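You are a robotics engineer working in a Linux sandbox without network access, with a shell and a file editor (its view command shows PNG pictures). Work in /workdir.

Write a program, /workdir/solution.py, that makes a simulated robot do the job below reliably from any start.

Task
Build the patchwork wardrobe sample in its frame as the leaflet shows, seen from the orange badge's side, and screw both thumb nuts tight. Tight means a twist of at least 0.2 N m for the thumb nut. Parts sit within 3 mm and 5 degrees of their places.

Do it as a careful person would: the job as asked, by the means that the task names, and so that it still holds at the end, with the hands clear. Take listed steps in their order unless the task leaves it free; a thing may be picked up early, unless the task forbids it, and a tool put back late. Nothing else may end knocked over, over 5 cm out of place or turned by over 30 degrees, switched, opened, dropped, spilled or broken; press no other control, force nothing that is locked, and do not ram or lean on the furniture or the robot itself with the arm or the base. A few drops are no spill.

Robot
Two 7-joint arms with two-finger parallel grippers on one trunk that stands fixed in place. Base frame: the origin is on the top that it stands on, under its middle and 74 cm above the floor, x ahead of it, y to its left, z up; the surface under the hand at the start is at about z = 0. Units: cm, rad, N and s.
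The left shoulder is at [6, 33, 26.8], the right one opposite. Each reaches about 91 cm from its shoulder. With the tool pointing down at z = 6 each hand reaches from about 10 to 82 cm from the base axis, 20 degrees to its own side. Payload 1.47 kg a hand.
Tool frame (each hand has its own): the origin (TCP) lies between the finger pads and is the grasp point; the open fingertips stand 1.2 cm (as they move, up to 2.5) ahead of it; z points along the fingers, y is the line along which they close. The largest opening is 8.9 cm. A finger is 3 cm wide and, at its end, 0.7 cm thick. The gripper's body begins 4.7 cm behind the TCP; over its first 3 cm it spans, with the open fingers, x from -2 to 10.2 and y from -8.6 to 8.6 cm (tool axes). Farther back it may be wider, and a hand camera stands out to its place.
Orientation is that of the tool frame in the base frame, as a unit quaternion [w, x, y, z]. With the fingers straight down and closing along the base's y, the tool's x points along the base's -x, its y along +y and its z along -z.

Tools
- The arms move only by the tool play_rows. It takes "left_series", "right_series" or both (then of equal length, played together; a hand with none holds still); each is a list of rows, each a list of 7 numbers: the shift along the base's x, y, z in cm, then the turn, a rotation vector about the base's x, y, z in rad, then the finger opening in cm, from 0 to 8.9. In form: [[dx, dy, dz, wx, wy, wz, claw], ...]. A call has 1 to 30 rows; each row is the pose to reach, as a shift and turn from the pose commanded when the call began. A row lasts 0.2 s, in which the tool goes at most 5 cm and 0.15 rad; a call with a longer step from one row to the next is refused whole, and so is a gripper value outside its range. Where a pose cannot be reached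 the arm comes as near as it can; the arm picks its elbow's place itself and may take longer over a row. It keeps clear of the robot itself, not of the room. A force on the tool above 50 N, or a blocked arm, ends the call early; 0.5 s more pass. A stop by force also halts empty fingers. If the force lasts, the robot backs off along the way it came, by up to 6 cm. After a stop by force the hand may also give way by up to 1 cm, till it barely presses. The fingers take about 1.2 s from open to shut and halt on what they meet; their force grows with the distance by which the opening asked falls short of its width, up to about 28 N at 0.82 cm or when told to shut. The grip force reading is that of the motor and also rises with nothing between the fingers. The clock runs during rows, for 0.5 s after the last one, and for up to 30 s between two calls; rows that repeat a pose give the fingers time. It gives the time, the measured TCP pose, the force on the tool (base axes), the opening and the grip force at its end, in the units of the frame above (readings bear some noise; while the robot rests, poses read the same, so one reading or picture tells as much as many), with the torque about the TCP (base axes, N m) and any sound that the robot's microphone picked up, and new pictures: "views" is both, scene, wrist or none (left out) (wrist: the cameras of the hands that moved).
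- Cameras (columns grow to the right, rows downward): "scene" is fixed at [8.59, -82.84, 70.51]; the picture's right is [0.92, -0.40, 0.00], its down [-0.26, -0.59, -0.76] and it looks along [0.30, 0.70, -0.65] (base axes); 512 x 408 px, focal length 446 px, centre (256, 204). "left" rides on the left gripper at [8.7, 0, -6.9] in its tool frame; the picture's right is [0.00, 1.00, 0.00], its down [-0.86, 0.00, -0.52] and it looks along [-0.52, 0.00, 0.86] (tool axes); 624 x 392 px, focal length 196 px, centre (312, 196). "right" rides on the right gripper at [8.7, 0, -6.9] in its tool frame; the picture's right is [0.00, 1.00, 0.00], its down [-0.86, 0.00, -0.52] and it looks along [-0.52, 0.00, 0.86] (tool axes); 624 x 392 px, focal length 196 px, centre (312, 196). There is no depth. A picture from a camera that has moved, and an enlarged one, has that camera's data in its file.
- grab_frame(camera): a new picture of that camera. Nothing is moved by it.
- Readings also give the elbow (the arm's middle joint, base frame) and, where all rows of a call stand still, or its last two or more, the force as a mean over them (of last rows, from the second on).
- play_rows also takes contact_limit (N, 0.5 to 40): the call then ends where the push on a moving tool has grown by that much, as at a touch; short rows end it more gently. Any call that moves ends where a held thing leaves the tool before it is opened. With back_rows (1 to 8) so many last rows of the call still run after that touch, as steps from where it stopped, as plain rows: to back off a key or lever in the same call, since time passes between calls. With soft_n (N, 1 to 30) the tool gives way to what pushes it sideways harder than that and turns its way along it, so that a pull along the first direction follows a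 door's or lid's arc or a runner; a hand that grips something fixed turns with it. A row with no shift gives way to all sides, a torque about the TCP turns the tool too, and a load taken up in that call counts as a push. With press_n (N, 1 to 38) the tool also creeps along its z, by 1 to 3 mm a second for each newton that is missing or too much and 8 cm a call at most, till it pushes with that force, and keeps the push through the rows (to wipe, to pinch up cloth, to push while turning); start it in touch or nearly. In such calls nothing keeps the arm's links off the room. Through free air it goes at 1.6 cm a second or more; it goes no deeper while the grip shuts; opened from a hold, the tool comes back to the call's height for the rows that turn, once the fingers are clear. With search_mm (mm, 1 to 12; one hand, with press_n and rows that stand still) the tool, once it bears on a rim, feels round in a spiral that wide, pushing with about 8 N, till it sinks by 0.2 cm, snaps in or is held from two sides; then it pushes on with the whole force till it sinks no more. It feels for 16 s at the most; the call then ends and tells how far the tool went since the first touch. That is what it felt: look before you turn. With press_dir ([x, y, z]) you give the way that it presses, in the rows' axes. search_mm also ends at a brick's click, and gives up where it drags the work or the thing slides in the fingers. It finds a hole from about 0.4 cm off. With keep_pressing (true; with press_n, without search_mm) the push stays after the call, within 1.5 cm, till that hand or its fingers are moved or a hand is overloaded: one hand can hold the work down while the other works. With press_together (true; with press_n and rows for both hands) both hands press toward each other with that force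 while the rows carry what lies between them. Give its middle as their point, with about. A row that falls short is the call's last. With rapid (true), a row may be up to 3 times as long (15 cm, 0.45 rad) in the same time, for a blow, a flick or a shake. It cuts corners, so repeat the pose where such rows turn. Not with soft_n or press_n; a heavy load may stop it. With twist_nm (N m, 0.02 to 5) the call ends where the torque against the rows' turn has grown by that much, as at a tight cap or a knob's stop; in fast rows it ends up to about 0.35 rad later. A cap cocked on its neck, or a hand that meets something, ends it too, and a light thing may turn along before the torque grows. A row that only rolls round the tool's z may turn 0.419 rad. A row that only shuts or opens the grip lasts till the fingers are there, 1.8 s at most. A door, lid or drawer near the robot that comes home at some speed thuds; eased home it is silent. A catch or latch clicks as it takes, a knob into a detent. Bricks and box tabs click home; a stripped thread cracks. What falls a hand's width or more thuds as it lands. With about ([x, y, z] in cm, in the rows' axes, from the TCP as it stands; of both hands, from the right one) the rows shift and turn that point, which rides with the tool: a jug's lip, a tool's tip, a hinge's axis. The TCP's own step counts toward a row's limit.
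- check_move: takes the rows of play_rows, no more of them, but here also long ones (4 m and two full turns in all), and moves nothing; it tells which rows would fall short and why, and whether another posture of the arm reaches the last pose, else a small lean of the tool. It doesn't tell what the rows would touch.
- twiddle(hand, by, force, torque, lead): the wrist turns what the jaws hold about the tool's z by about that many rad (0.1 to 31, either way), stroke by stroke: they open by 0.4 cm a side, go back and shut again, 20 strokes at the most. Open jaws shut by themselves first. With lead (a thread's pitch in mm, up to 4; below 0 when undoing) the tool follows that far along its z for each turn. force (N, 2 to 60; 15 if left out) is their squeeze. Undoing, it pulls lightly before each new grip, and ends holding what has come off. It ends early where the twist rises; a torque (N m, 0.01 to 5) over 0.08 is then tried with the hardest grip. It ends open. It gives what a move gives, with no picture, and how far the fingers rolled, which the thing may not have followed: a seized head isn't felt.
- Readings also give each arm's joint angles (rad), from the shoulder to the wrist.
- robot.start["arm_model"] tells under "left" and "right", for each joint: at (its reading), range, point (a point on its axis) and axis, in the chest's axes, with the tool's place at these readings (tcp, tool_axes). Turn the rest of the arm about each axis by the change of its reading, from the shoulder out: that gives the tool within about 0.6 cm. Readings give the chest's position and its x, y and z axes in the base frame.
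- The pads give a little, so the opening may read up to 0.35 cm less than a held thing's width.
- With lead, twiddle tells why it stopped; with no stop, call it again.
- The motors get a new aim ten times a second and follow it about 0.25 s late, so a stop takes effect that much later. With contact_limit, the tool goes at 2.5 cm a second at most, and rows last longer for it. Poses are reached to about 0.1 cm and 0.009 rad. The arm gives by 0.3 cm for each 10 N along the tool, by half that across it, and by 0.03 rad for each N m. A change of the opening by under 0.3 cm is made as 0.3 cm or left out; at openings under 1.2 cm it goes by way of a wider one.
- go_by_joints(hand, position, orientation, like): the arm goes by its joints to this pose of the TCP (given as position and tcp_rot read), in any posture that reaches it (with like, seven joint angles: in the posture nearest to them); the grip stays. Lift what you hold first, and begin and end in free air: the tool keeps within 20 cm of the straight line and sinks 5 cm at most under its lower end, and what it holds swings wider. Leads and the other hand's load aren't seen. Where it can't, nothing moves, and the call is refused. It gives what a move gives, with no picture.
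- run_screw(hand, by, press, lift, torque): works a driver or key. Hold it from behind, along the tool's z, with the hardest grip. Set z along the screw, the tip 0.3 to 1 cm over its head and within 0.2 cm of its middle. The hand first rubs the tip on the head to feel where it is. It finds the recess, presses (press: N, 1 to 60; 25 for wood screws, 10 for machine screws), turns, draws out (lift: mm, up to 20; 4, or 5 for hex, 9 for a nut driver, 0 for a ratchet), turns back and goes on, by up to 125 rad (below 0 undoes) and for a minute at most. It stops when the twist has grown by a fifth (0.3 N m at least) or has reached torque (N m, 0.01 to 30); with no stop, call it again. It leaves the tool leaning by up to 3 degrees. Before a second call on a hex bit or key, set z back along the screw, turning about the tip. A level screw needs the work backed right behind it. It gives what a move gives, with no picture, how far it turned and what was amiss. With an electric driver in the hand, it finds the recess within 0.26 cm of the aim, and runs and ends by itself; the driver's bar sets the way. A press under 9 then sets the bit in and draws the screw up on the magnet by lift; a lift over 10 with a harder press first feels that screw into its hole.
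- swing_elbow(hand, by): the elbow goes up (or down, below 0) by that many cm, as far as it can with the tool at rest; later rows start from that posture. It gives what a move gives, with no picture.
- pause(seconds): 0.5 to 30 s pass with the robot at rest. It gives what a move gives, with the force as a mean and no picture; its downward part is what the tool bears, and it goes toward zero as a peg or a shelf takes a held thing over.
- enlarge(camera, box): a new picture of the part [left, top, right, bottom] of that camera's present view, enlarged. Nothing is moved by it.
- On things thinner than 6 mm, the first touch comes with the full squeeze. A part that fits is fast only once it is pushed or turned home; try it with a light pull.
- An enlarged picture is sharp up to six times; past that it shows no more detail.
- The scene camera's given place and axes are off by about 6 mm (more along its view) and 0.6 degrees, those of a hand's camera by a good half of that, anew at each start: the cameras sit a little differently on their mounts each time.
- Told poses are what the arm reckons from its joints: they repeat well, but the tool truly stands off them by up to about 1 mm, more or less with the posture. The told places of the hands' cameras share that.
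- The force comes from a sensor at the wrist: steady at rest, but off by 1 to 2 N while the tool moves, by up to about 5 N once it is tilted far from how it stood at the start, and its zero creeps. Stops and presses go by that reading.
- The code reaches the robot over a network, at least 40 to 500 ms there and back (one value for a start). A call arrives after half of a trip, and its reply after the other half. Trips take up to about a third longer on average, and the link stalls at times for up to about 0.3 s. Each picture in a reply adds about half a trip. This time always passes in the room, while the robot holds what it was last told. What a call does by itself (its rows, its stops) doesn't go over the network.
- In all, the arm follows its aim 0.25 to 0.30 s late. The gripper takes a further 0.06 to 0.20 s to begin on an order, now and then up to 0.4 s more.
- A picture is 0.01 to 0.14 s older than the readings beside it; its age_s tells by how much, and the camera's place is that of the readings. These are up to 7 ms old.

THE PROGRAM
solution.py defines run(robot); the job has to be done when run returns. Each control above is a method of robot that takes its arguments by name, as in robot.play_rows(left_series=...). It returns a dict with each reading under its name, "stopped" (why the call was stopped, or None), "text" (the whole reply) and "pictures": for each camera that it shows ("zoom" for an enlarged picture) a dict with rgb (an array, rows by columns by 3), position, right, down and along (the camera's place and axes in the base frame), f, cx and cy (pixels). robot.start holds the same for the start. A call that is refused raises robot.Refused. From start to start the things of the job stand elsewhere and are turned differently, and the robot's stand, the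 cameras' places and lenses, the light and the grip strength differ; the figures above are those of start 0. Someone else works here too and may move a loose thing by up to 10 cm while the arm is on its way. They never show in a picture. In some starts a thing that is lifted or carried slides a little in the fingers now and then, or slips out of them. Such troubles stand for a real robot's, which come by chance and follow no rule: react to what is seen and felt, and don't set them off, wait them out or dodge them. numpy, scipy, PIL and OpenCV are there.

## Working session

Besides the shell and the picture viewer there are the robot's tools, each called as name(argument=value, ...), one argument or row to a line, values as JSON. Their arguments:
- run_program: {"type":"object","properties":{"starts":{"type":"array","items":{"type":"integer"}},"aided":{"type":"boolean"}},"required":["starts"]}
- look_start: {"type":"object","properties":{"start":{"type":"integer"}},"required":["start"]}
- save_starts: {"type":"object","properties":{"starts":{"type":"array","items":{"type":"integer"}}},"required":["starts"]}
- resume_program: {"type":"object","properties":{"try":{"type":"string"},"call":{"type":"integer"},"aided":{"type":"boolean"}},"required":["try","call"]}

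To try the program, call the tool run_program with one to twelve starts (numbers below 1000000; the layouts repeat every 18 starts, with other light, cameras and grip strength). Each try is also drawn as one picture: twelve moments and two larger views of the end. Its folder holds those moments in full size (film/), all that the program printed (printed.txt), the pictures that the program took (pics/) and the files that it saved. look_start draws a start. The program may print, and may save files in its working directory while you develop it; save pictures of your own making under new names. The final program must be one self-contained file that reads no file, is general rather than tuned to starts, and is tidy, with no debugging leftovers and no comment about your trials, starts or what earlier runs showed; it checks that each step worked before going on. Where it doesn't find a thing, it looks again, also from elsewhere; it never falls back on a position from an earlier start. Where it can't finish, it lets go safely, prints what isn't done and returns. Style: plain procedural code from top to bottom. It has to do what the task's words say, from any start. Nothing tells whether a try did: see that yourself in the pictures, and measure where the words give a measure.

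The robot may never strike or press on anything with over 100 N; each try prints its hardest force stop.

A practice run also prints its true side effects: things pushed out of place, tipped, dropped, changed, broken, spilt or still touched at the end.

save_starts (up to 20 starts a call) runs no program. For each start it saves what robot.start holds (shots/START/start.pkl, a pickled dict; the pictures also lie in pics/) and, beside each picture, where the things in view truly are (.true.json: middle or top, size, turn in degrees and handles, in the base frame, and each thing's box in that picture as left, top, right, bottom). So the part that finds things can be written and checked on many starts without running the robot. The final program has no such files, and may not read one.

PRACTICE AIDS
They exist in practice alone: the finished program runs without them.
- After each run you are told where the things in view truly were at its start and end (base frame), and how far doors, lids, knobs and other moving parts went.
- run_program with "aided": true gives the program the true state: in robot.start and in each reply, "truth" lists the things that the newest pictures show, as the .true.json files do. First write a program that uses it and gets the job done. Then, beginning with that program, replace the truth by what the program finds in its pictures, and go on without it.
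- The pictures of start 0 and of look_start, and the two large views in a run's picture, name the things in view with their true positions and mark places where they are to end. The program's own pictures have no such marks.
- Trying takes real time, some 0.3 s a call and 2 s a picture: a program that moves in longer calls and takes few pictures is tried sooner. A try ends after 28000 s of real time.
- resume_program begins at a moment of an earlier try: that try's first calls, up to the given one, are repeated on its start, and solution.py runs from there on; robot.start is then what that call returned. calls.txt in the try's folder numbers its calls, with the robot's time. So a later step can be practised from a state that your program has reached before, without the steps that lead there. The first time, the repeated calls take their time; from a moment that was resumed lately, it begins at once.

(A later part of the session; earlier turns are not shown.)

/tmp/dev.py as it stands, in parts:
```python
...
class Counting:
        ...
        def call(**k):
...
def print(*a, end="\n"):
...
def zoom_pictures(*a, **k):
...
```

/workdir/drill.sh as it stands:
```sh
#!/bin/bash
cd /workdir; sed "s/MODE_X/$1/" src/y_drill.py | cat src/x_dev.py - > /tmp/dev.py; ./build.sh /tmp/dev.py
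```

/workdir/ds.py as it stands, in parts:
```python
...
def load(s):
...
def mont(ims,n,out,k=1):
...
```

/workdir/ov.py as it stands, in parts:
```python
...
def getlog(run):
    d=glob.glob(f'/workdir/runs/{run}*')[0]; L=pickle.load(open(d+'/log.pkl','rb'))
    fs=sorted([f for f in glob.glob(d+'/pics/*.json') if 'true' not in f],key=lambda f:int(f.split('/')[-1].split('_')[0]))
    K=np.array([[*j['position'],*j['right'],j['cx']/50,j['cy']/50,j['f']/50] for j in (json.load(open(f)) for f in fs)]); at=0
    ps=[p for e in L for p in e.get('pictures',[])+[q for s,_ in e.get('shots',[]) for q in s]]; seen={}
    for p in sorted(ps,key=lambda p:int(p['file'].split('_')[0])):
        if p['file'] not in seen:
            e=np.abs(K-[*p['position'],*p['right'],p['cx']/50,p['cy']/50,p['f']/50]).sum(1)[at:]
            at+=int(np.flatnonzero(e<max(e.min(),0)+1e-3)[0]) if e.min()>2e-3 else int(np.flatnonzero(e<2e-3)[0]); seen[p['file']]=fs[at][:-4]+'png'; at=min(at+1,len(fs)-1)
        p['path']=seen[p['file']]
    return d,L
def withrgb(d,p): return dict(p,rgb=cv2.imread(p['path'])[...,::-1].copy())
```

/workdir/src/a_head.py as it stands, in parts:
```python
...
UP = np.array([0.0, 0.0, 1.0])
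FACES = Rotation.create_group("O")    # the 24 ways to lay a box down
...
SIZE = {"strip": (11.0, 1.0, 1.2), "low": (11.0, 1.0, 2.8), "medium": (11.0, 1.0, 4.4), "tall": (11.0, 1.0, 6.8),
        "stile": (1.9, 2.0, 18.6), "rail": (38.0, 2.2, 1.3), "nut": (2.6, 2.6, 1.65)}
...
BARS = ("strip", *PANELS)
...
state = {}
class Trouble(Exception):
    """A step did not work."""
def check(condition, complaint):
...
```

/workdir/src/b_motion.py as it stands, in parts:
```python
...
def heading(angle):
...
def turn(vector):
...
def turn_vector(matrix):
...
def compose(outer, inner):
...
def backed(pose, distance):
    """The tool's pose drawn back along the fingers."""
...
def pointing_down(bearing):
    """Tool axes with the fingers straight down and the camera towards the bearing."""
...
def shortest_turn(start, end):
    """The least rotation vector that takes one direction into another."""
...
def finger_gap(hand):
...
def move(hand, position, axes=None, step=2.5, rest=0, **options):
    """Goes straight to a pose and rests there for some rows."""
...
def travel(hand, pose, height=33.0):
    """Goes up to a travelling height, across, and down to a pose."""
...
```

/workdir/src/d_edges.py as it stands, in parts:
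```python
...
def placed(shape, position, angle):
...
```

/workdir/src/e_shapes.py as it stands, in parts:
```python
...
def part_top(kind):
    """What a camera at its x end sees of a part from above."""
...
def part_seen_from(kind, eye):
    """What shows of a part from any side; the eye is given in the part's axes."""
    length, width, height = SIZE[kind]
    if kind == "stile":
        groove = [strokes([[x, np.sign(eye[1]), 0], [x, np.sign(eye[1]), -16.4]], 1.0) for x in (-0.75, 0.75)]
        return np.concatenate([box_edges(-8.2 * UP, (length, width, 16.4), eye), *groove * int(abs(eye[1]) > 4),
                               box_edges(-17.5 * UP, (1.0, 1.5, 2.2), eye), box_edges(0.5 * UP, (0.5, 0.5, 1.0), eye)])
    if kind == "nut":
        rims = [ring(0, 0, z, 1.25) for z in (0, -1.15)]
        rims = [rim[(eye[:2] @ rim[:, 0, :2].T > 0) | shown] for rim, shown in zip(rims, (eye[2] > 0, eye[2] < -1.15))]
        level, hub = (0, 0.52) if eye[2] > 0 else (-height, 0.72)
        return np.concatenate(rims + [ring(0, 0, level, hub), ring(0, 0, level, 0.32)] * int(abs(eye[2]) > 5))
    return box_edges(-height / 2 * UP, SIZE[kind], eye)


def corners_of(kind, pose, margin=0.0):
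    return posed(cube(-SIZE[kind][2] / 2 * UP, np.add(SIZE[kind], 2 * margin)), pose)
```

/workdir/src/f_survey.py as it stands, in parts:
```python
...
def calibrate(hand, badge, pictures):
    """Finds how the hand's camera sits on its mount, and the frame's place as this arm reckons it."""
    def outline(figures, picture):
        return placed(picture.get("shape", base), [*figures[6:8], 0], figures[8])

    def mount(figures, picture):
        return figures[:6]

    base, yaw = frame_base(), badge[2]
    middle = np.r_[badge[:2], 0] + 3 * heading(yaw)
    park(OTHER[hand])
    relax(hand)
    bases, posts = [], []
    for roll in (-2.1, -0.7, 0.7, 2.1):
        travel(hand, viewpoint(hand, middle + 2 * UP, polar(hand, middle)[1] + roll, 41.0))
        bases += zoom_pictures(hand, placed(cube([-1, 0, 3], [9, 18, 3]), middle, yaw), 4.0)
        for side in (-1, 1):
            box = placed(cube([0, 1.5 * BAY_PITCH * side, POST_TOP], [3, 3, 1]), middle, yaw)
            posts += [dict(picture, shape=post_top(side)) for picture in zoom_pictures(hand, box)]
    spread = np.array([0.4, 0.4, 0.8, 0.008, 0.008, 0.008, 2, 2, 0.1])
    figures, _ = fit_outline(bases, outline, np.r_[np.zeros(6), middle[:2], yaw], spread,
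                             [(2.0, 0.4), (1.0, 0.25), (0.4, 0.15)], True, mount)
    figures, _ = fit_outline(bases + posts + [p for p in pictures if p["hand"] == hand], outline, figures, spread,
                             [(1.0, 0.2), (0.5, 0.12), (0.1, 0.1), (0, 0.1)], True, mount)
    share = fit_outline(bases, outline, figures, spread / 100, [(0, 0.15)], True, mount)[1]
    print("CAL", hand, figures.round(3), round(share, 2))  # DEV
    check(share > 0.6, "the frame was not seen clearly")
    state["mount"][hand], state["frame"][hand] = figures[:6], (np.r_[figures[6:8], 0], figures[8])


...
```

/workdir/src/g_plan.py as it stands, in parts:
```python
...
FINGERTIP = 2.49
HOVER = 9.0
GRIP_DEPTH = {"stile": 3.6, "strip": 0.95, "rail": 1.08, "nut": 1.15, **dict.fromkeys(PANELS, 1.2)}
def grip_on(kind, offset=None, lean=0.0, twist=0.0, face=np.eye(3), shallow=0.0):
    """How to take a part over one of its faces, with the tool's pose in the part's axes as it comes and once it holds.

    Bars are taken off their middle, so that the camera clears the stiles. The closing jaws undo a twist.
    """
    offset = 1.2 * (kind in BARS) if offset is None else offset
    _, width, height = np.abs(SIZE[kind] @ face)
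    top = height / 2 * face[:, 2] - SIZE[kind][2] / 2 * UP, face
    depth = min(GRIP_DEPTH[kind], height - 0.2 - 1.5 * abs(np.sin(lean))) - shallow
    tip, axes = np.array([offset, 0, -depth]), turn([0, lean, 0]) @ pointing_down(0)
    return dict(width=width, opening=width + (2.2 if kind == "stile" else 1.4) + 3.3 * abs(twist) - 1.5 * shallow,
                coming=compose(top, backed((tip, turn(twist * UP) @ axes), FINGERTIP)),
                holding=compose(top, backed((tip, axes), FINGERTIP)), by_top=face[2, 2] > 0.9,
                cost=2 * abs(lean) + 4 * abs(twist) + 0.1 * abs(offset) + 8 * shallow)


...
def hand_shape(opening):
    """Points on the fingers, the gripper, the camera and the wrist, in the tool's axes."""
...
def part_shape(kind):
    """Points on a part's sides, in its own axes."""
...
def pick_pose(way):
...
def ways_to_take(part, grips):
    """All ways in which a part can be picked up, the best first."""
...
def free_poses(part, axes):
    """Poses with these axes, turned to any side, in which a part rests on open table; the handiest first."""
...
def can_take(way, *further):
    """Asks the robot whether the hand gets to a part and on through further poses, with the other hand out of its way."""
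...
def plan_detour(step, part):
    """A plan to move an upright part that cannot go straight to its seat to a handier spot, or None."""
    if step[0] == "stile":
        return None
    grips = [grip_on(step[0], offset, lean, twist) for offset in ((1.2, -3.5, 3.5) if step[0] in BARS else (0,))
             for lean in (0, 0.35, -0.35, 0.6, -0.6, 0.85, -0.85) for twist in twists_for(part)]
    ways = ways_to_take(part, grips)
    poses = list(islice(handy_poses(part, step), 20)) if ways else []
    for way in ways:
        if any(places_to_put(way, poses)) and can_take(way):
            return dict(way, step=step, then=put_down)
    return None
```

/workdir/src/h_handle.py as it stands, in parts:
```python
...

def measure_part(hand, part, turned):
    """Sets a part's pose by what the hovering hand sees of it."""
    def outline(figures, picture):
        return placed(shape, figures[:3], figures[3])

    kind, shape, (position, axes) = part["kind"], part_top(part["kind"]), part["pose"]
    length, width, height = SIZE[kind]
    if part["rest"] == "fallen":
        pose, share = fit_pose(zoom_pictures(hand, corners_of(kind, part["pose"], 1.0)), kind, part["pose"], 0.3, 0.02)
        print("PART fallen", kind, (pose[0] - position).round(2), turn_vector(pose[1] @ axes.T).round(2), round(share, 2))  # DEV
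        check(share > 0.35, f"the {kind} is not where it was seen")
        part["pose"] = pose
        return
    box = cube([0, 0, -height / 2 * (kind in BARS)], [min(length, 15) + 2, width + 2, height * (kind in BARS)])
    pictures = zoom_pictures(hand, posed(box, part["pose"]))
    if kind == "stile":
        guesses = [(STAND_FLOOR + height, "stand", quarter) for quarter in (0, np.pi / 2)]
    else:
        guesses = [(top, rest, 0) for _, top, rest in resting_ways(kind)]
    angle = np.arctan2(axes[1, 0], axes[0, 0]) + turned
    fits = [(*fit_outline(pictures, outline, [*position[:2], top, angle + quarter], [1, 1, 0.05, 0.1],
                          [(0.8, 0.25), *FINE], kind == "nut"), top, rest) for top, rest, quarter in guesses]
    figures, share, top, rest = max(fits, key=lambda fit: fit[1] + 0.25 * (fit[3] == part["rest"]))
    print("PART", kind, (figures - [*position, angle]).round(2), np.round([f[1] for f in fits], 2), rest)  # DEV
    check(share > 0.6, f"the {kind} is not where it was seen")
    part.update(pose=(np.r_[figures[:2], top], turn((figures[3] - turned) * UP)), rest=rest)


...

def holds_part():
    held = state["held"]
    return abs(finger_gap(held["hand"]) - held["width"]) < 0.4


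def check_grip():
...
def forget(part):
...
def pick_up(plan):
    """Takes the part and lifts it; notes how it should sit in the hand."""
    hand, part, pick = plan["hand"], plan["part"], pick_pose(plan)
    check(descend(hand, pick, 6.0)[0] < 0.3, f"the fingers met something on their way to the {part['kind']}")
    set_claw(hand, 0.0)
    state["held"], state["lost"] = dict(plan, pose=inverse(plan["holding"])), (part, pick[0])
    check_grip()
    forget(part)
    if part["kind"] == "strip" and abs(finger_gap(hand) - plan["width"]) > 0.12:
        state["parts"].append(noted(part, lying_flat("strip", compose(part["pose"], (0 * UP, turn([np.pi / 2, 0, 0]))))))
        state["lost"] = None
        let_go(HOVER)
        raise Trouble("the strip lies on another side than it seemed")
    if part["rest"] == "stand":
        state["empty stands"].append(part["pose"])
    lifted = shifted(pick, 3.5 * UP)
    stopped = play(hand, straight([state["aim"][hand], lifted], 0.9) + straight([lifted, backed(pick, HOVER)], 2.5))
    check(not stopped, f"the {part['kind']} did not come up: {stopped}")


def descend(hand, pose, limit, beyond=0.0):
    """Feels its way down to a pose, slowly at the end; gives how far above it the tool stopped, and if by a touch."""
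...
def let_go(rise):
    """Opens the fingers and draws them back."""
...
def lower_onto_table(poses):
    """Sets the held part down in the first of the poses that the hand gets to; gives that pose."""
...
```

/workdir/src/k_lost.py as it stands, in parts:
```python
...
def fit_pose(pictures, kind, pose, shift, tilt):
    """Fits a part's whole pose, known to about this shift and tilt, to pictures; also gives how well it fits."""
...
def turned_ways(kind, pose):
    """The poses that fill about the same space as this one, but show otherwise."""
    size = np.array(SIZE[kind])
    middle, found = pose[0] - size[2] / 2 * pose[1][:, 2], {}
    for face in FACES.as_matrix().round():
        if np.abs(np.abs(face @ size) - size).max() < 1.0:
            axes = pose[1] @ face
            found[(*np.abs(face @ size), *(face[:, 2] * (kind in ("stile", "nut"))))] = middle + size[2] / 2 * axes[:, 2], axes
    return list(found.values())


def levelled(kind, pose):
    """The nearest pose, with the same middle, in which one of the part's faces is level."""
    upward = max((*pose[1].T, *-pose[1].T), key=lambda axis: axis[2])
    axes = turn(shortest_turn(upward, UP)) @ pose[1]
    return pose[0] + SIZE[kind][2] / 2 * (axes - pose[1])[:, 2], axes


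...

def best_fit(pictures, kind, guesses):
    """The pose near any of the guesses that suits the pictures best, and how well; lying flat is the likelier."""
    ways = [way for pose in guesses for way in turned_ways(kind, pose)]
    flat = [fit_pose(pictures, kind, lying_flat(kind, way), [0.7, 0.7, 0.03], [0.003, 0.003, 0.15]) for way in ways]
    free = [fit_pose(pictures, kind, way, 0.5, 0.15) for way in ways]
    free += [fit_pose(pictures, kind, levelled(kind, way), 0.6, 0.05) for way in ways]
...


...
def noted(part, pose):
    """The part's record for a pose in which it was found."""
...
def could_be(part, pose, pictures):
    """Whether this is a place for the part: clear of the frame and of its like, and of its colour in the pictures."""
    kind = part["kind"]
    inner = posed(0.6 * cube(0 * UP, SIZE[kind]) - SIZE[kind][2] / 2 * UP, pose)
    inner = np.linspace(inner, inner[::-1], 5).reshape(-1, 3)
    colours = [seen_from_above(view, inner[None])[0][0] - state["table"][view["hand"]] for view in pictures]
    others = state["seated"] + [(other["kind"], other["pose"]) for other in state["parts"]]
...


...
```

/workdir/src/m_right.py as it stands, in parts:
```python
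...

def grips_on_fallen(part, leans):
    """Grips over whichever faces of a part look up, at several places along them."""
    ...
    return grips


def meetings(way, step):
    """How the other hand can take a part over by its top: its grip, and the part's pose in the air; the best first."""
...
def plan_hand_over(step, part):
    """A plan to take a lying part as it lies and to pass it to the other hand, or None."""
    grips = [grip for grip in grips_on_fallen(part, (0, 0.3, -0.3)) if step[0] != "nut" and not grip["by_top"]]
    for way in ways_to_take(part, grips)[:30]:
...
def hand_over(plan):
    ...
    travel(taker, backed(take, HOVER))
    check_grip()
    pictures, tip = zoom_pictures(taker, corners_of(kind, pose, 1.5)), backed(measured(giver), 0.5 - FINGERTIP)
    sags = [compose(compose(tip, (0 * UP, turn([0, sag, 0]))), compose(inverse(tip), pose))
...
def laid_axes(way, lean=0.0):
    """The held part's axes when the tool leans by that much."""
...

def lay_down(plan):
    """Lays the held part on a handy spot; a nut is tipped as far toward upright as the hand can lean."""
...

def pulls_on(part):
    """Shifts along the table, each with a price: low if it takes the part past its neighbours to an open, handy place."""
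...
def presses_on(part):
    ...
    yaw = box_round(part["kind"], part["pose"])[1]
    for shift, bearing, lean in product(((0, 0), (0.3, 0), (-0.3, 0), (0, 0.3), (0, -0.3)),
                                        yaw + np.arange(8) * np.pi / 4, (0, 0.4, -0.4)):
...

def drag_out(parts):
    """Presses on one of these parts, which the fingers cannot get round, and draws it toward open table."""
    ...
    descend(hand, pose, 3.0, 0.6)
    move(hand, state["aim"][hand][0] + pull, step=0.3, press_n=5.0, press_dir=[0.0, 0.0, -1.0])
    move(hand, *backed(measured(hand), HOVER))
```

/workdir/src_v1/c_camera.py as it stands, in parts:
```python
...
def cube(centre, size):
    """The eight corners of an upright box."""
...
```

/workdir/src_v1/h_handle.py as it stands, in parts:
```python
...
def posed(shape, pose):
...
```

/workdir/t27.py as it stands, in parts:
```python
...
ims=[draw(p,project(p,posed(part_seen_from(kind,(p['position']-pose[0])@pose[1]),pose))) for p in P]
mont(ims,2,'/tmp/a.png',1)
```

```bash
cd /workdir; grep -v CANNOT runs/027_start85/dev.txt | awk -F'[][]' '$2>=725 && $2<=1006' | grep -v "ELBOW\|RELAX\|like" | cut -c1-150; cat > t28.py <<'E'
# t28.py RUN call... : pictures taken at or after these calls
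from ov import *
d,L=getlog(sys.argv[1]); ps=sorted([q for e in L for s,_ in e.get('shots',[]) for q in s],key=lambda p:int(p['file'].split('_')[0]))
ps+= [p for e in L if e['tag']=='best_fit' for p in e['pictures']]
ims=[]
for c in sys.argv[2:]:
    p=min((p for p in ps if int(p['file'].split('_')[0])>=int(c)),key=lambda p:int(p['file'].split('_')[0])); im=withrgb(d,p)['rgb']; cv2.putText(im,p['file'],(3,18),0,.6,(255,255,0),2); ims.append(im)
mont(ims,min(3,len(ims)),'/tmp/a.png',.7)
E
python3 t28.py 027_start85 260 264 267 803 806 809 818 820 829
```

```text
[725] !PLAN ('nut', 'black', 1) left [27.  11.8  0.1] 2.8 lay_down 1194.8
[728] PART fallen nut [ 0.19 -0.35  0.33] [ 0.02 -0.    0.  ] 0.76
[730] PART fallen nut [-0.03 -0.01 -0.12] [0.02 0.01 0.  ] 0.83
[732]   down 0.05 [0.04 0.  ] [0.3, -1.0, 0.6] None
[739]   down -0.02 [0.01 0.03] [0.8, 0.5, 1.3] stopped in row 16 (left hand): the force on the tool changed by as muc
[812] ! SEARCH nut [25.8  4.9  1.2] [-1.  0. -0.] 0.67
[815] !PLAN ('nut', 'black', 1) left [25.2  4.3  1.2] 2.5 put_down 1385.6
[820] PART fallen nut [ 0.14  0.1  -0.18] [ 0.01 -0.01  0.  ] 0.86
[822] PART fallen nut [-0.03 -0.03  0.05] [ 0. -0. -0.] 0.78
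[824]   down -0.0 [0.07 0.  ] [0.5, -0.8, 1.0] None
[831]   down -0.29 [-0.01  0.  ] [0.1, -0.1, 0.5] None
[838] PLAN ('nut', 'black', 1) left [23.  -9.9  3.5] 1.0 set_in 1438.9
[841] PART nut [-0.14 -0.27 -1.84 -0.  ] [0.08] table
[841] Mishap: the nut is not where it was seen
[915] ! SEARCH nut [ 21.6 -11.    1.3] [ 0.  1. -0.] 0.77
[916] !PLAN ('nut', 'black', 1) left [35.2 21.7  1.3] 6.6 lay_down 1544.0
[919] PART fallen nut [ 0.09 -0.05  0.04] [0. 0. 0.] 0.79
[921] PART fallen nut [-0.47  0.15 -0.13] [-0. -0.  0.] 0.31
[921] Mishap: the nut is not where it was seen
[994] ! SEARCH nut [34.4 21.9  1.3] [-0. -1. -0.] 0.75
[996] !PLAN ('nut', 'black', 1) left [ 21.  -11.6   1.3] 0.6 lay_down 1665.0
[1000] PART fallen nut [-0.02 -0.09  0.1 ] [-0.01  0.01  0.01] 0.79
[1002] PART fallen nut [-0.04 -0.06  0.13] [ 0.01 -0.01 -0.  ] 0.79
[1004]   down -0.02 [0.03 0.01] [0.2, -0.5, 0.6] None
[1005] !HIT ['play', 'play', 'set_claw', 'pick_up', 'pick_up'] left [21.65, -11.4, 5.07] ft hand): the force on the tool passed its limit at 50 N (th 
[1005] Mishap: the nut is not in the fingers
```

View /tmp/a.png

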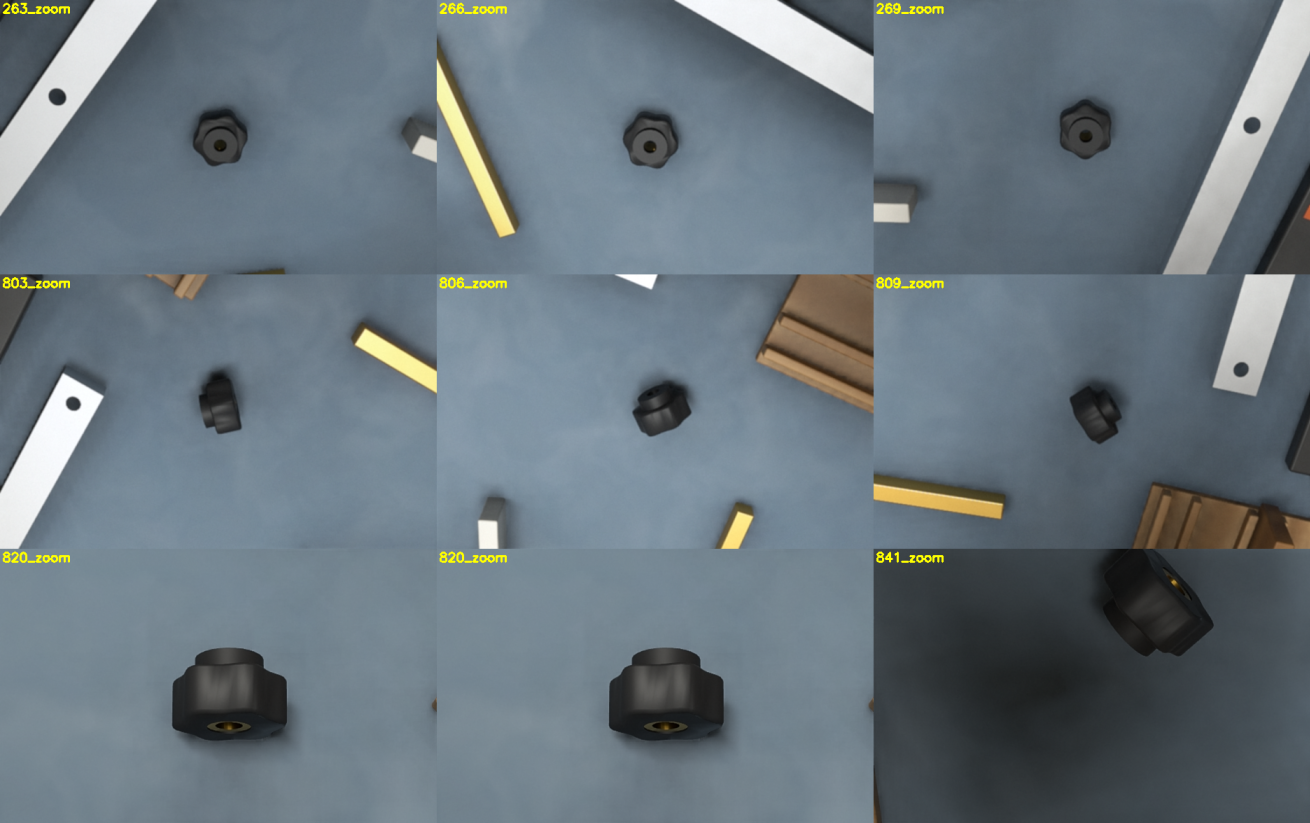

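```bash
cd /workdir; python3 - <<'E'
from ov import *
import refit
d,L=getlog('027_start85'); print([e['call'] for e in L if e['tag']=='measure_part'])
E
python3 refit.py 027_start85 measure_part 918 920 1086 1088 572 643
```

```text
[100, 102, 189, 191, 283, 285, 303, 305, 388, 390, 482, 484, 571, 573, 643, 645, 727, 729, 819, 821, 840, 918, 920, 999, 1001, 1086, 1088, 1171, 1173, 1263, 1265]
_start85 643 PART fallen nut [-0.22  0.09  0.05] [-0.01 -0.01 -0.  ] 0.52
_start85 918 PART fallen nut [ 0.09 -0.05  0.04] [0. 0. 0.] 0.79
_start85 920 PART fallen nut [-0.47  0.15 -0.13] [-0. -0.  0.] 0.31
TROUBLE the nut is not where it was seen
_start85 1086 PART fallen nut [-0.02 -0.14  0.03] [-0. -0.  0.] 0.81
_start85 1088 PART fallen nut [-0.23  0.26  0.05] [0.   0.   0.01] 0.33
TROUBLE the nut is not where it was seen
```

View /tmp/a.png

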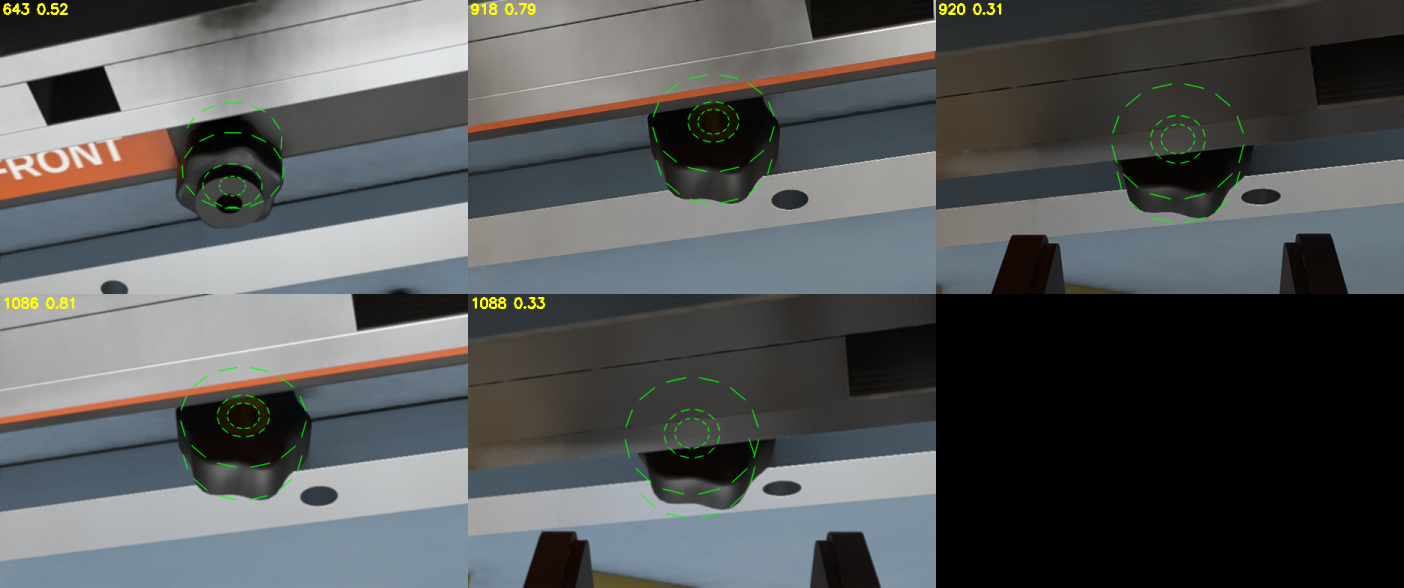

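```bash
cd /workdir; cat > /tmp/ed.py <<'E'
def sub(p, old, new, n=1):
    p='/workdir/src/'+p; s=open(p).read(); assert s.count(old)>=1, (p, old[:60]); open(p,'w').write(s.replace(old,new) if n==0 else s.replace(old,new,n))
def between(p, a, b, new):
    p='/workdir/src/'+p; s=open(p).read(); i=s.index(a); j=s.index(b,i) if b else len(s); open(p,'w').write(s[:i]+new+s[j:])
E
cp /tmp/ed.py ed.py; python3 - <<'E'
from ed import *
sub('e_shapes.py','(-height, 0.72)','(-height, 0.8)')
sub('e_shapes.py','''def corners_of(kind, pose, margin=0.0):
    return posed(cube(-SIZE[kind][2] / 2 * UP, np.add(SIZE[kind], 2 * margin)), pose)
''','''def corners_of(kind, pose, margin=0.0):
    return posed(cube(-SIZE[kind][2] / 2 * UP, np.add(SIZE[kind], 2 * margin)), pose)


def with_axes(kind, pose, axes):
    """A part's pose with other axes, but the same middle."""
    return pose[0] + SIZE[kind][2] / 2 * (axes - pose[1])[:, 2], axes
''')
sub('k_lost.py','''    axes = turn(shortest_turn(upward, UP)) @ pose[1]
    return pose[0] + SIZE[kind][2] / 2 * (axes - pose[1])[:, 2], axes
''','''    return with_axes(kind, pose, turn(shortest_turn(upward, UP)) @ pose[1])
''')
between('k_lost.py','    size = np.array(SIZE[kind])\n    middle, found','    return list(found','''    size, found = np.array(SIZE[kind]), {}
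    for face in FACES.as_matrix().round():
        if np.abs(np.abs(face @ size) - size).max() < 1.0:
            ends = face[:, 2] * (kind in ("stile", "nut"))
            found[(*np.abs(face @ size), *ends)] = with_axes(kind, pose, pose[1] @ face)
''')
between('h_handle.py','def measure_part','    box = cube([0, 0, -height / 2 * (kind in BARS)]','''def measure_part(hand, part, turned):
    """Sets a part's pose by what the hovering hand sees of it; tells whether it shows where it should."""
    def outline(figures, picture):
        return placed(shape, figures[:3], figures[3])

    kind, shape, (position, axes) = part["kind"], part_top(part["kind"]), part["pose"]
    length, width, height = SIZE[kind]
    if part["rest"] == "fallen":
        pictures = zoom_pictures(hand, corners_of(kind, part["pose"], 1.0))
        pose, share = fit_pose(pictures, kind, part["pose"], [0.3, 0.3, 0.05], 0.02)
        print("PART fallen", kind, (pose[0] - position).round(2), turn_vector(pose[1] @ axes.T).round(2), round(share, 2))  # DEV
        if share > 0.45:
            part["pose"] = pose
        return share > 0.3
''')
between('h_handle.py','    check(share > 0.6, f"the {kind} is not where','def holds_part','''    if share > 0.6:
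        part.update(pose=(np.r_[figures[:2], top], turn((figures[3] - turned) * UP)), rest=rest)
    return share > 0.6


def aim_at(plan):
    """Comes down over the plan's part, measuring it on the way; tells whether the plan still fits.

    From close by, a fallen part may be hidden by what it lies against.
    """
    hand, part, before = plan["hand"], plan["part"], pick_pose(plan)
    state["claw"][hand] = plan["opening"]
    travel(hand, backed(before, HOVER))
    for gap, may_be_hidden in ((2.0, False), (1.0, part["rest"] == "fallen")):
        if not (measure_part(hand, part, plan["turned"]) or may_be_hidden):
            state["lost"] = part, before[0]
            raise Trouble(f"the {part['kind']} is not where it was seen")
        if np.linalg.norm(turn_vector(pick_pose(plan)[1] @ before[1].T)) > 0.3:
            return False
        stopped = move(hand, *backed(pick_pose(plan), gap + plan["depth"]), contact_limit=8.0)
        check(not stopped, f"the hand met something on its way to the {part['kind']}")
    return True


''')
between('h_handle.py','    if part["kind"] == "strip" and abs(finger_gap','    if part["rest"] == "stand":','''    kind = part["kind"]
    quarter = with_axes(kind, part["pose"], part["pose"][1] @ turn(np.pi / 2 * np.eye(3)[np.argmax(SIZE[kind])]))
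    other_width = np.abs(compose(quarter, (0 * UP, np.eye(3)))[1].T @ pick[1][:, 1]) @ SIZE[kind]
XX''')
between('h_handle.py','    kind = part["kind"]\n    quarter','    if part["rest"] == "stand":','''    if kind in ("strip", "stile"):
        other_width = sum(sorted(SIZE[kind])[:2]) - plan["width"]
        if abs(finger_gap(hand) - other_width) < 0.03:
            quarter = turn(np.pi / 2 * np.eye(3)[np.argmax(SIZE[kind])])
            state["parts"].append(noted(part, with_axes(kind, part["pose"], part["pose"][1] @ quarter)))
            state["lost"] = None
            let_go(HOVER)
            raise Trouble(f"the {kind} lies on another side than it seemed")
''')
sub('h_handle.py','''    hand, part, pick = plan["hand"], plan["part"], pick_pose(plan)
    check(descend(hand, pick, 6.0)[0] < 0.3, f"the fingers met something on their way to the {part['kind']}")''','''    hand, part, kind, pick = plan["hand"], plan["part"], plan["part"]["kind"], pick_pose(plan)
    check(descend(hand, pick, 6.0)[0] < 0.3, f"the fingers met something on their way to the {kind}")''')
sub('h_handle.py','''f"the {part['kind']} did not come up''','''f"the {kind} did not come up''')
sub('h_handle.py','''    check_grip()
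    forget(part)''','''    print("  gap", finger_gap(hand), plan["width"])  # DEV
    check_grip()
    forget(part)''')
sub('g_plan.py','by_top=face[2, 2] > 0.9,\n                cost=','by_top=face[2, 2] > 0.9,\n                depth=GRIP_DEPTH[kind], cost=')
sub('g_plan.py','''    if step[0] == "stile":
        return None''','''    if step[0] == "stile" or part["pose"][1][2, 2] < 0.8:
        return None''')
between('m_right.py','def grips_on_fallen','def meetings','''def faces_up(part):
    """The turns of a part's axes that put z through a face that looks up."""
    return [face for face in FACES.as_matrix().round() if (part["pose"][1] @ face)[2, 2] > 0.5]


def grips_on_fallen(part, leans):
    """Grips over whichever faces of a part look up, at several places along them."""
    kind, grips = part["kind"], []
    for face in faces_up(part):
        length, width, _ = np.abs(SIZE[kind] @ face)
        offsets = (0, 2.3, -2.3, 3.8, -3.8) if length > 10 else (0,)
        grips += [grip_on(kind, offset, lean, 0, face, shallow)
                  for offset in offsets for lean in leans for shallow in (0, 0.3) if width < 7.5]
    return grips


def grips_on_knob(part):
    """Grips across a fallen nut's knob, whose middle comes just inside the pads, so that the hand can lean far."""
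    grips = []
    for face, lean, aside in product(faces_up(part), (0, 0.25, -0.25, 0.5, -0.5), (0, 0.45, -0.45, 0.9, -0.9)):
        axes = face @ turn([0, lean, 0]) @ pointing_down(0)
        pose = -0.575 * UP - axes @ [aside, 0, FINGERTIP - 0.4], axes
        if face[2, 1] == 0:
            grips.append(dict(grip_on("nut"), coming=pose, holding=pose, by_top=False, depth=2.0, cost=0.3 * abs(aside)))
    return grips


''')
sub('m_right.py','''    grips = [grip for grip in grips_on_fallen(part, (0, 0.3, -0.3)) if step[0] != "nut" and not grip["by_top"]]''','''    grips = [grip for grip in grips_on_fallen(part, (0, 0.3, -0.3)) if step[0] != "nut" and not grip["by_top"]]''')
between('m_right.py','def lay_down','def pulls_on','''def tipping_cost(way, lean):
    """A price for letting a nut go with the tool at this lean: low if it is near upright and near the table."""
    axes = laid_axes(way, lean)
    fingers = posed(hand_shape(way["opening"]), way["holding"]) @ axes[2]
    return 0.3 * max((part_shape("nut") @ axes[2]).min() + 0.3 - fingers.min(), 0) - axes[2, 2]


def lay_down(plan):
    """Lays the held part on a handy spot; a nut is tipped as far toward upright as the hand can lean."""
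    if plan["part"]["kind"] == "nut":
        leans = sorted(LEANS, key=lambda lean: tipping_cost(plan, lean))
    else:
        leans = [max(LEANS, key=lambda lean: np.abs(laid_axes(plan, lean)[2]).max())]
    poses = (pose for lean in leans for pose in islice(free_poses(plan["part"], laid_axes(plan, lean)), 150))
    pose = lower_onto_table(poses)
    state["lost"] = plan["part"], pose[0]


def plan_lay_down(step, part):
    """A plan to take a fallen part in any way and to lay it on a handy spot, or None."""
    if step[0] == "nut":
        ways = ways_to_take(part, grips_on_knob(part))
        ways.sort(key=lambda way: way["cost"] + 8 * min(tipping_cost(way, lean) for lean in LEANS))
    else:
        ways = ways_to_take(part, grips_on_fallen(part, LEANS[:5]))
    return next((dict(way, step=step, then=lay_down) for way in ways if can_take(way)), None)


''')
sub('m_right.py','def faces_up','LEANS = (0, 0.3, -0.3, 0.55, -0.55, -0.8, -1.0)    # about the tool\'s y; the camera limits them one way\n\n\ndef faces_up')
sub('m_right.py','grips_on_fallen(part, (0, 0.3, -0.3))','grips_on_fallen(part, LEANS[:3])')
between('m_right.py','    for shift, bearing, lean in product(((0, 0)','def drag_out','''    leans = [0 * UP] + [0.4 * heading(angle) for angle in np.arange(4) * np.pi / 2]
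    for shift, bearing, lean in product(((0, 0), (0.3, 0), (-0.3, 0), (0, 0.3), (0, -0.3)),
                                        yaw + np.arange(8) * np.pi / 4, leans):
        spot = position + axes @ ((face @ [*shift, 0.5] - UP / 2) * size)
        tool = pointing_down(bearing) @ turn(lean)
        lowest = tool @ (np.sign(-tool[2].round(3)) * [1.5, 0.7, 0])
        if spot[2] < 12:
            yield 2 * np.linalg.norm(lean) + any(shift), backed((spot - lowest, tool), FINGERTIP)


''')
sub('m_right.py','press_n=5.0','press_n=7.0')
sub('f_survey.py','''    check(share > 0.6, "the frame was not seen clearly")
    state["mount"][hand], state["frame"][hand] = figures[:6], (np.r_[figures[6:8], 0], figures[8])''','''    if share > 0.6:
        state["mount"][hand], state["frame"][hand] = figures[:6], (np.r_[figures[6:8], 0], figures[8])
    check(hand in state["frame"], "the frame was not seen clearly")''')
E
grep -h "gap" -r runs/02*/dev.txt | head -3; sed -n '/^def pick_up/,/^def descend/p' src/h_handle.py; python3 - <<'E'
import sys; sys.path.insert(0,'/workdir')
from tdev import *
for l in (0.55,-1.0):
    ax=turn([0,l,0])@pointing_down(0); print(l,(hand_shape(4)@ax.T)[:,2].min()-(np.array([0,0,FINGERTIP])@ax.T)[2])
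E
```

```text
left_finger_gap: 0.0
def pick_up(plan):
    """Takes the part and lifts it; notes how it should sit in the hand."""
    hand, part, kind, pick = plan["hand"], plan["part"], plan["part"]["kind"], pick_pose(plan)
    check(descend(hand, pick, 6.0)[0] < 0.3, f"the fingers met something on their way to the {kind}")
    set_claw(hand, 0.0)
    state["held"], state["lost"] = dict(plan, pose=inverse(plan["holding"])), (part, pick[0])
    print("  gap", finger_gap(hand), plan["width"])  # DEV
    check_grip()
    forget(part)
    if kind in ("strip", "stile"):
        other_width = sum(sorted(SIZE[kind])[:2]) - plan["width"]
        if abs(finger_gap(hand) - other_width) < 0.03:
            quarter = turn(np.pi / 2 * np.eye(3)[np.argmax(SIZE[kind])])
            state["parts"].append(noted(part, with_axes(kind, part["pose"], part["pose"][1] @ quarter)))
            state["lost"] = None
            let_go(HOVER)
            raise Trouble(f"the {kind} lies on another side than it seemed")
    if part["rest"] == "stand":
        state["empty stands"].append(part["pose"])
    lifted = shifted(pick, 3.5 * UP)
    stopped = play(hand, straight([state["aim"][hand], lifted], 0.9) + straight([lifted, backed(pick, HOVER)], 2.5))
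    check(not stopped, f"the {kind} did not come up: {stopped}")


def descend(hand, pose, limit, beyond=0.0):
0.55 -0.784030843395989
-1.0 -1.2622064772118446
```

```bash
cd /workdir; python3 - <<'E'
import pickle,glob,collections,numpy as np
G=collections.defaultdict(list)
for f in glob.glob('runs/02[3467]*/log.pkl'):
    for e in pickle.load(open(f,'rb')):
        if e['tag']=='measure_held':
            h=e['state']['held']; G[h['part']['kind']].append(e['state']['reply'][h['hand']+'_finger_gap'])
for k,v in G.items(): print(k,len(v),np.percentile(v,[0,5,50,95,100]))
E
python3 - <<'E'
from ed import *
sub('h_handle.py','if abs(finger_gap(hand) - other_width) < 0.03:','if abs(finger_gap(hand) + 0.02 - other_width) < 0.4 * abs(plan["width"] - other_width):')
E
./drill.sh stile
```

```text
stile 24 [1.99   1.99   2.     2.0185 2.02  ]
medium 26 [0.99 0.99 1.01 1.01 1.01]
tall 137 [0.99 0.99 1.01 1.01 1.01]
strip 48 [0.99 0.99 1.01 1.01 1.01]
low 22 [0.99 0.99 1.01 1.01 1.01]
rail 7 [2.19  2.193 2.2   2.21  2.21 ]
nut 13 [2.48  2.486 2.64  2.69  2.69 ]
```

```bash
cd /workdir; sed -i 's/finger_gap(hand) + 0.02 - other_width/finger_gap(hand) - other_width/' src/h_handle.py; ./drill.sh stile
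```

```text
(no output)
```

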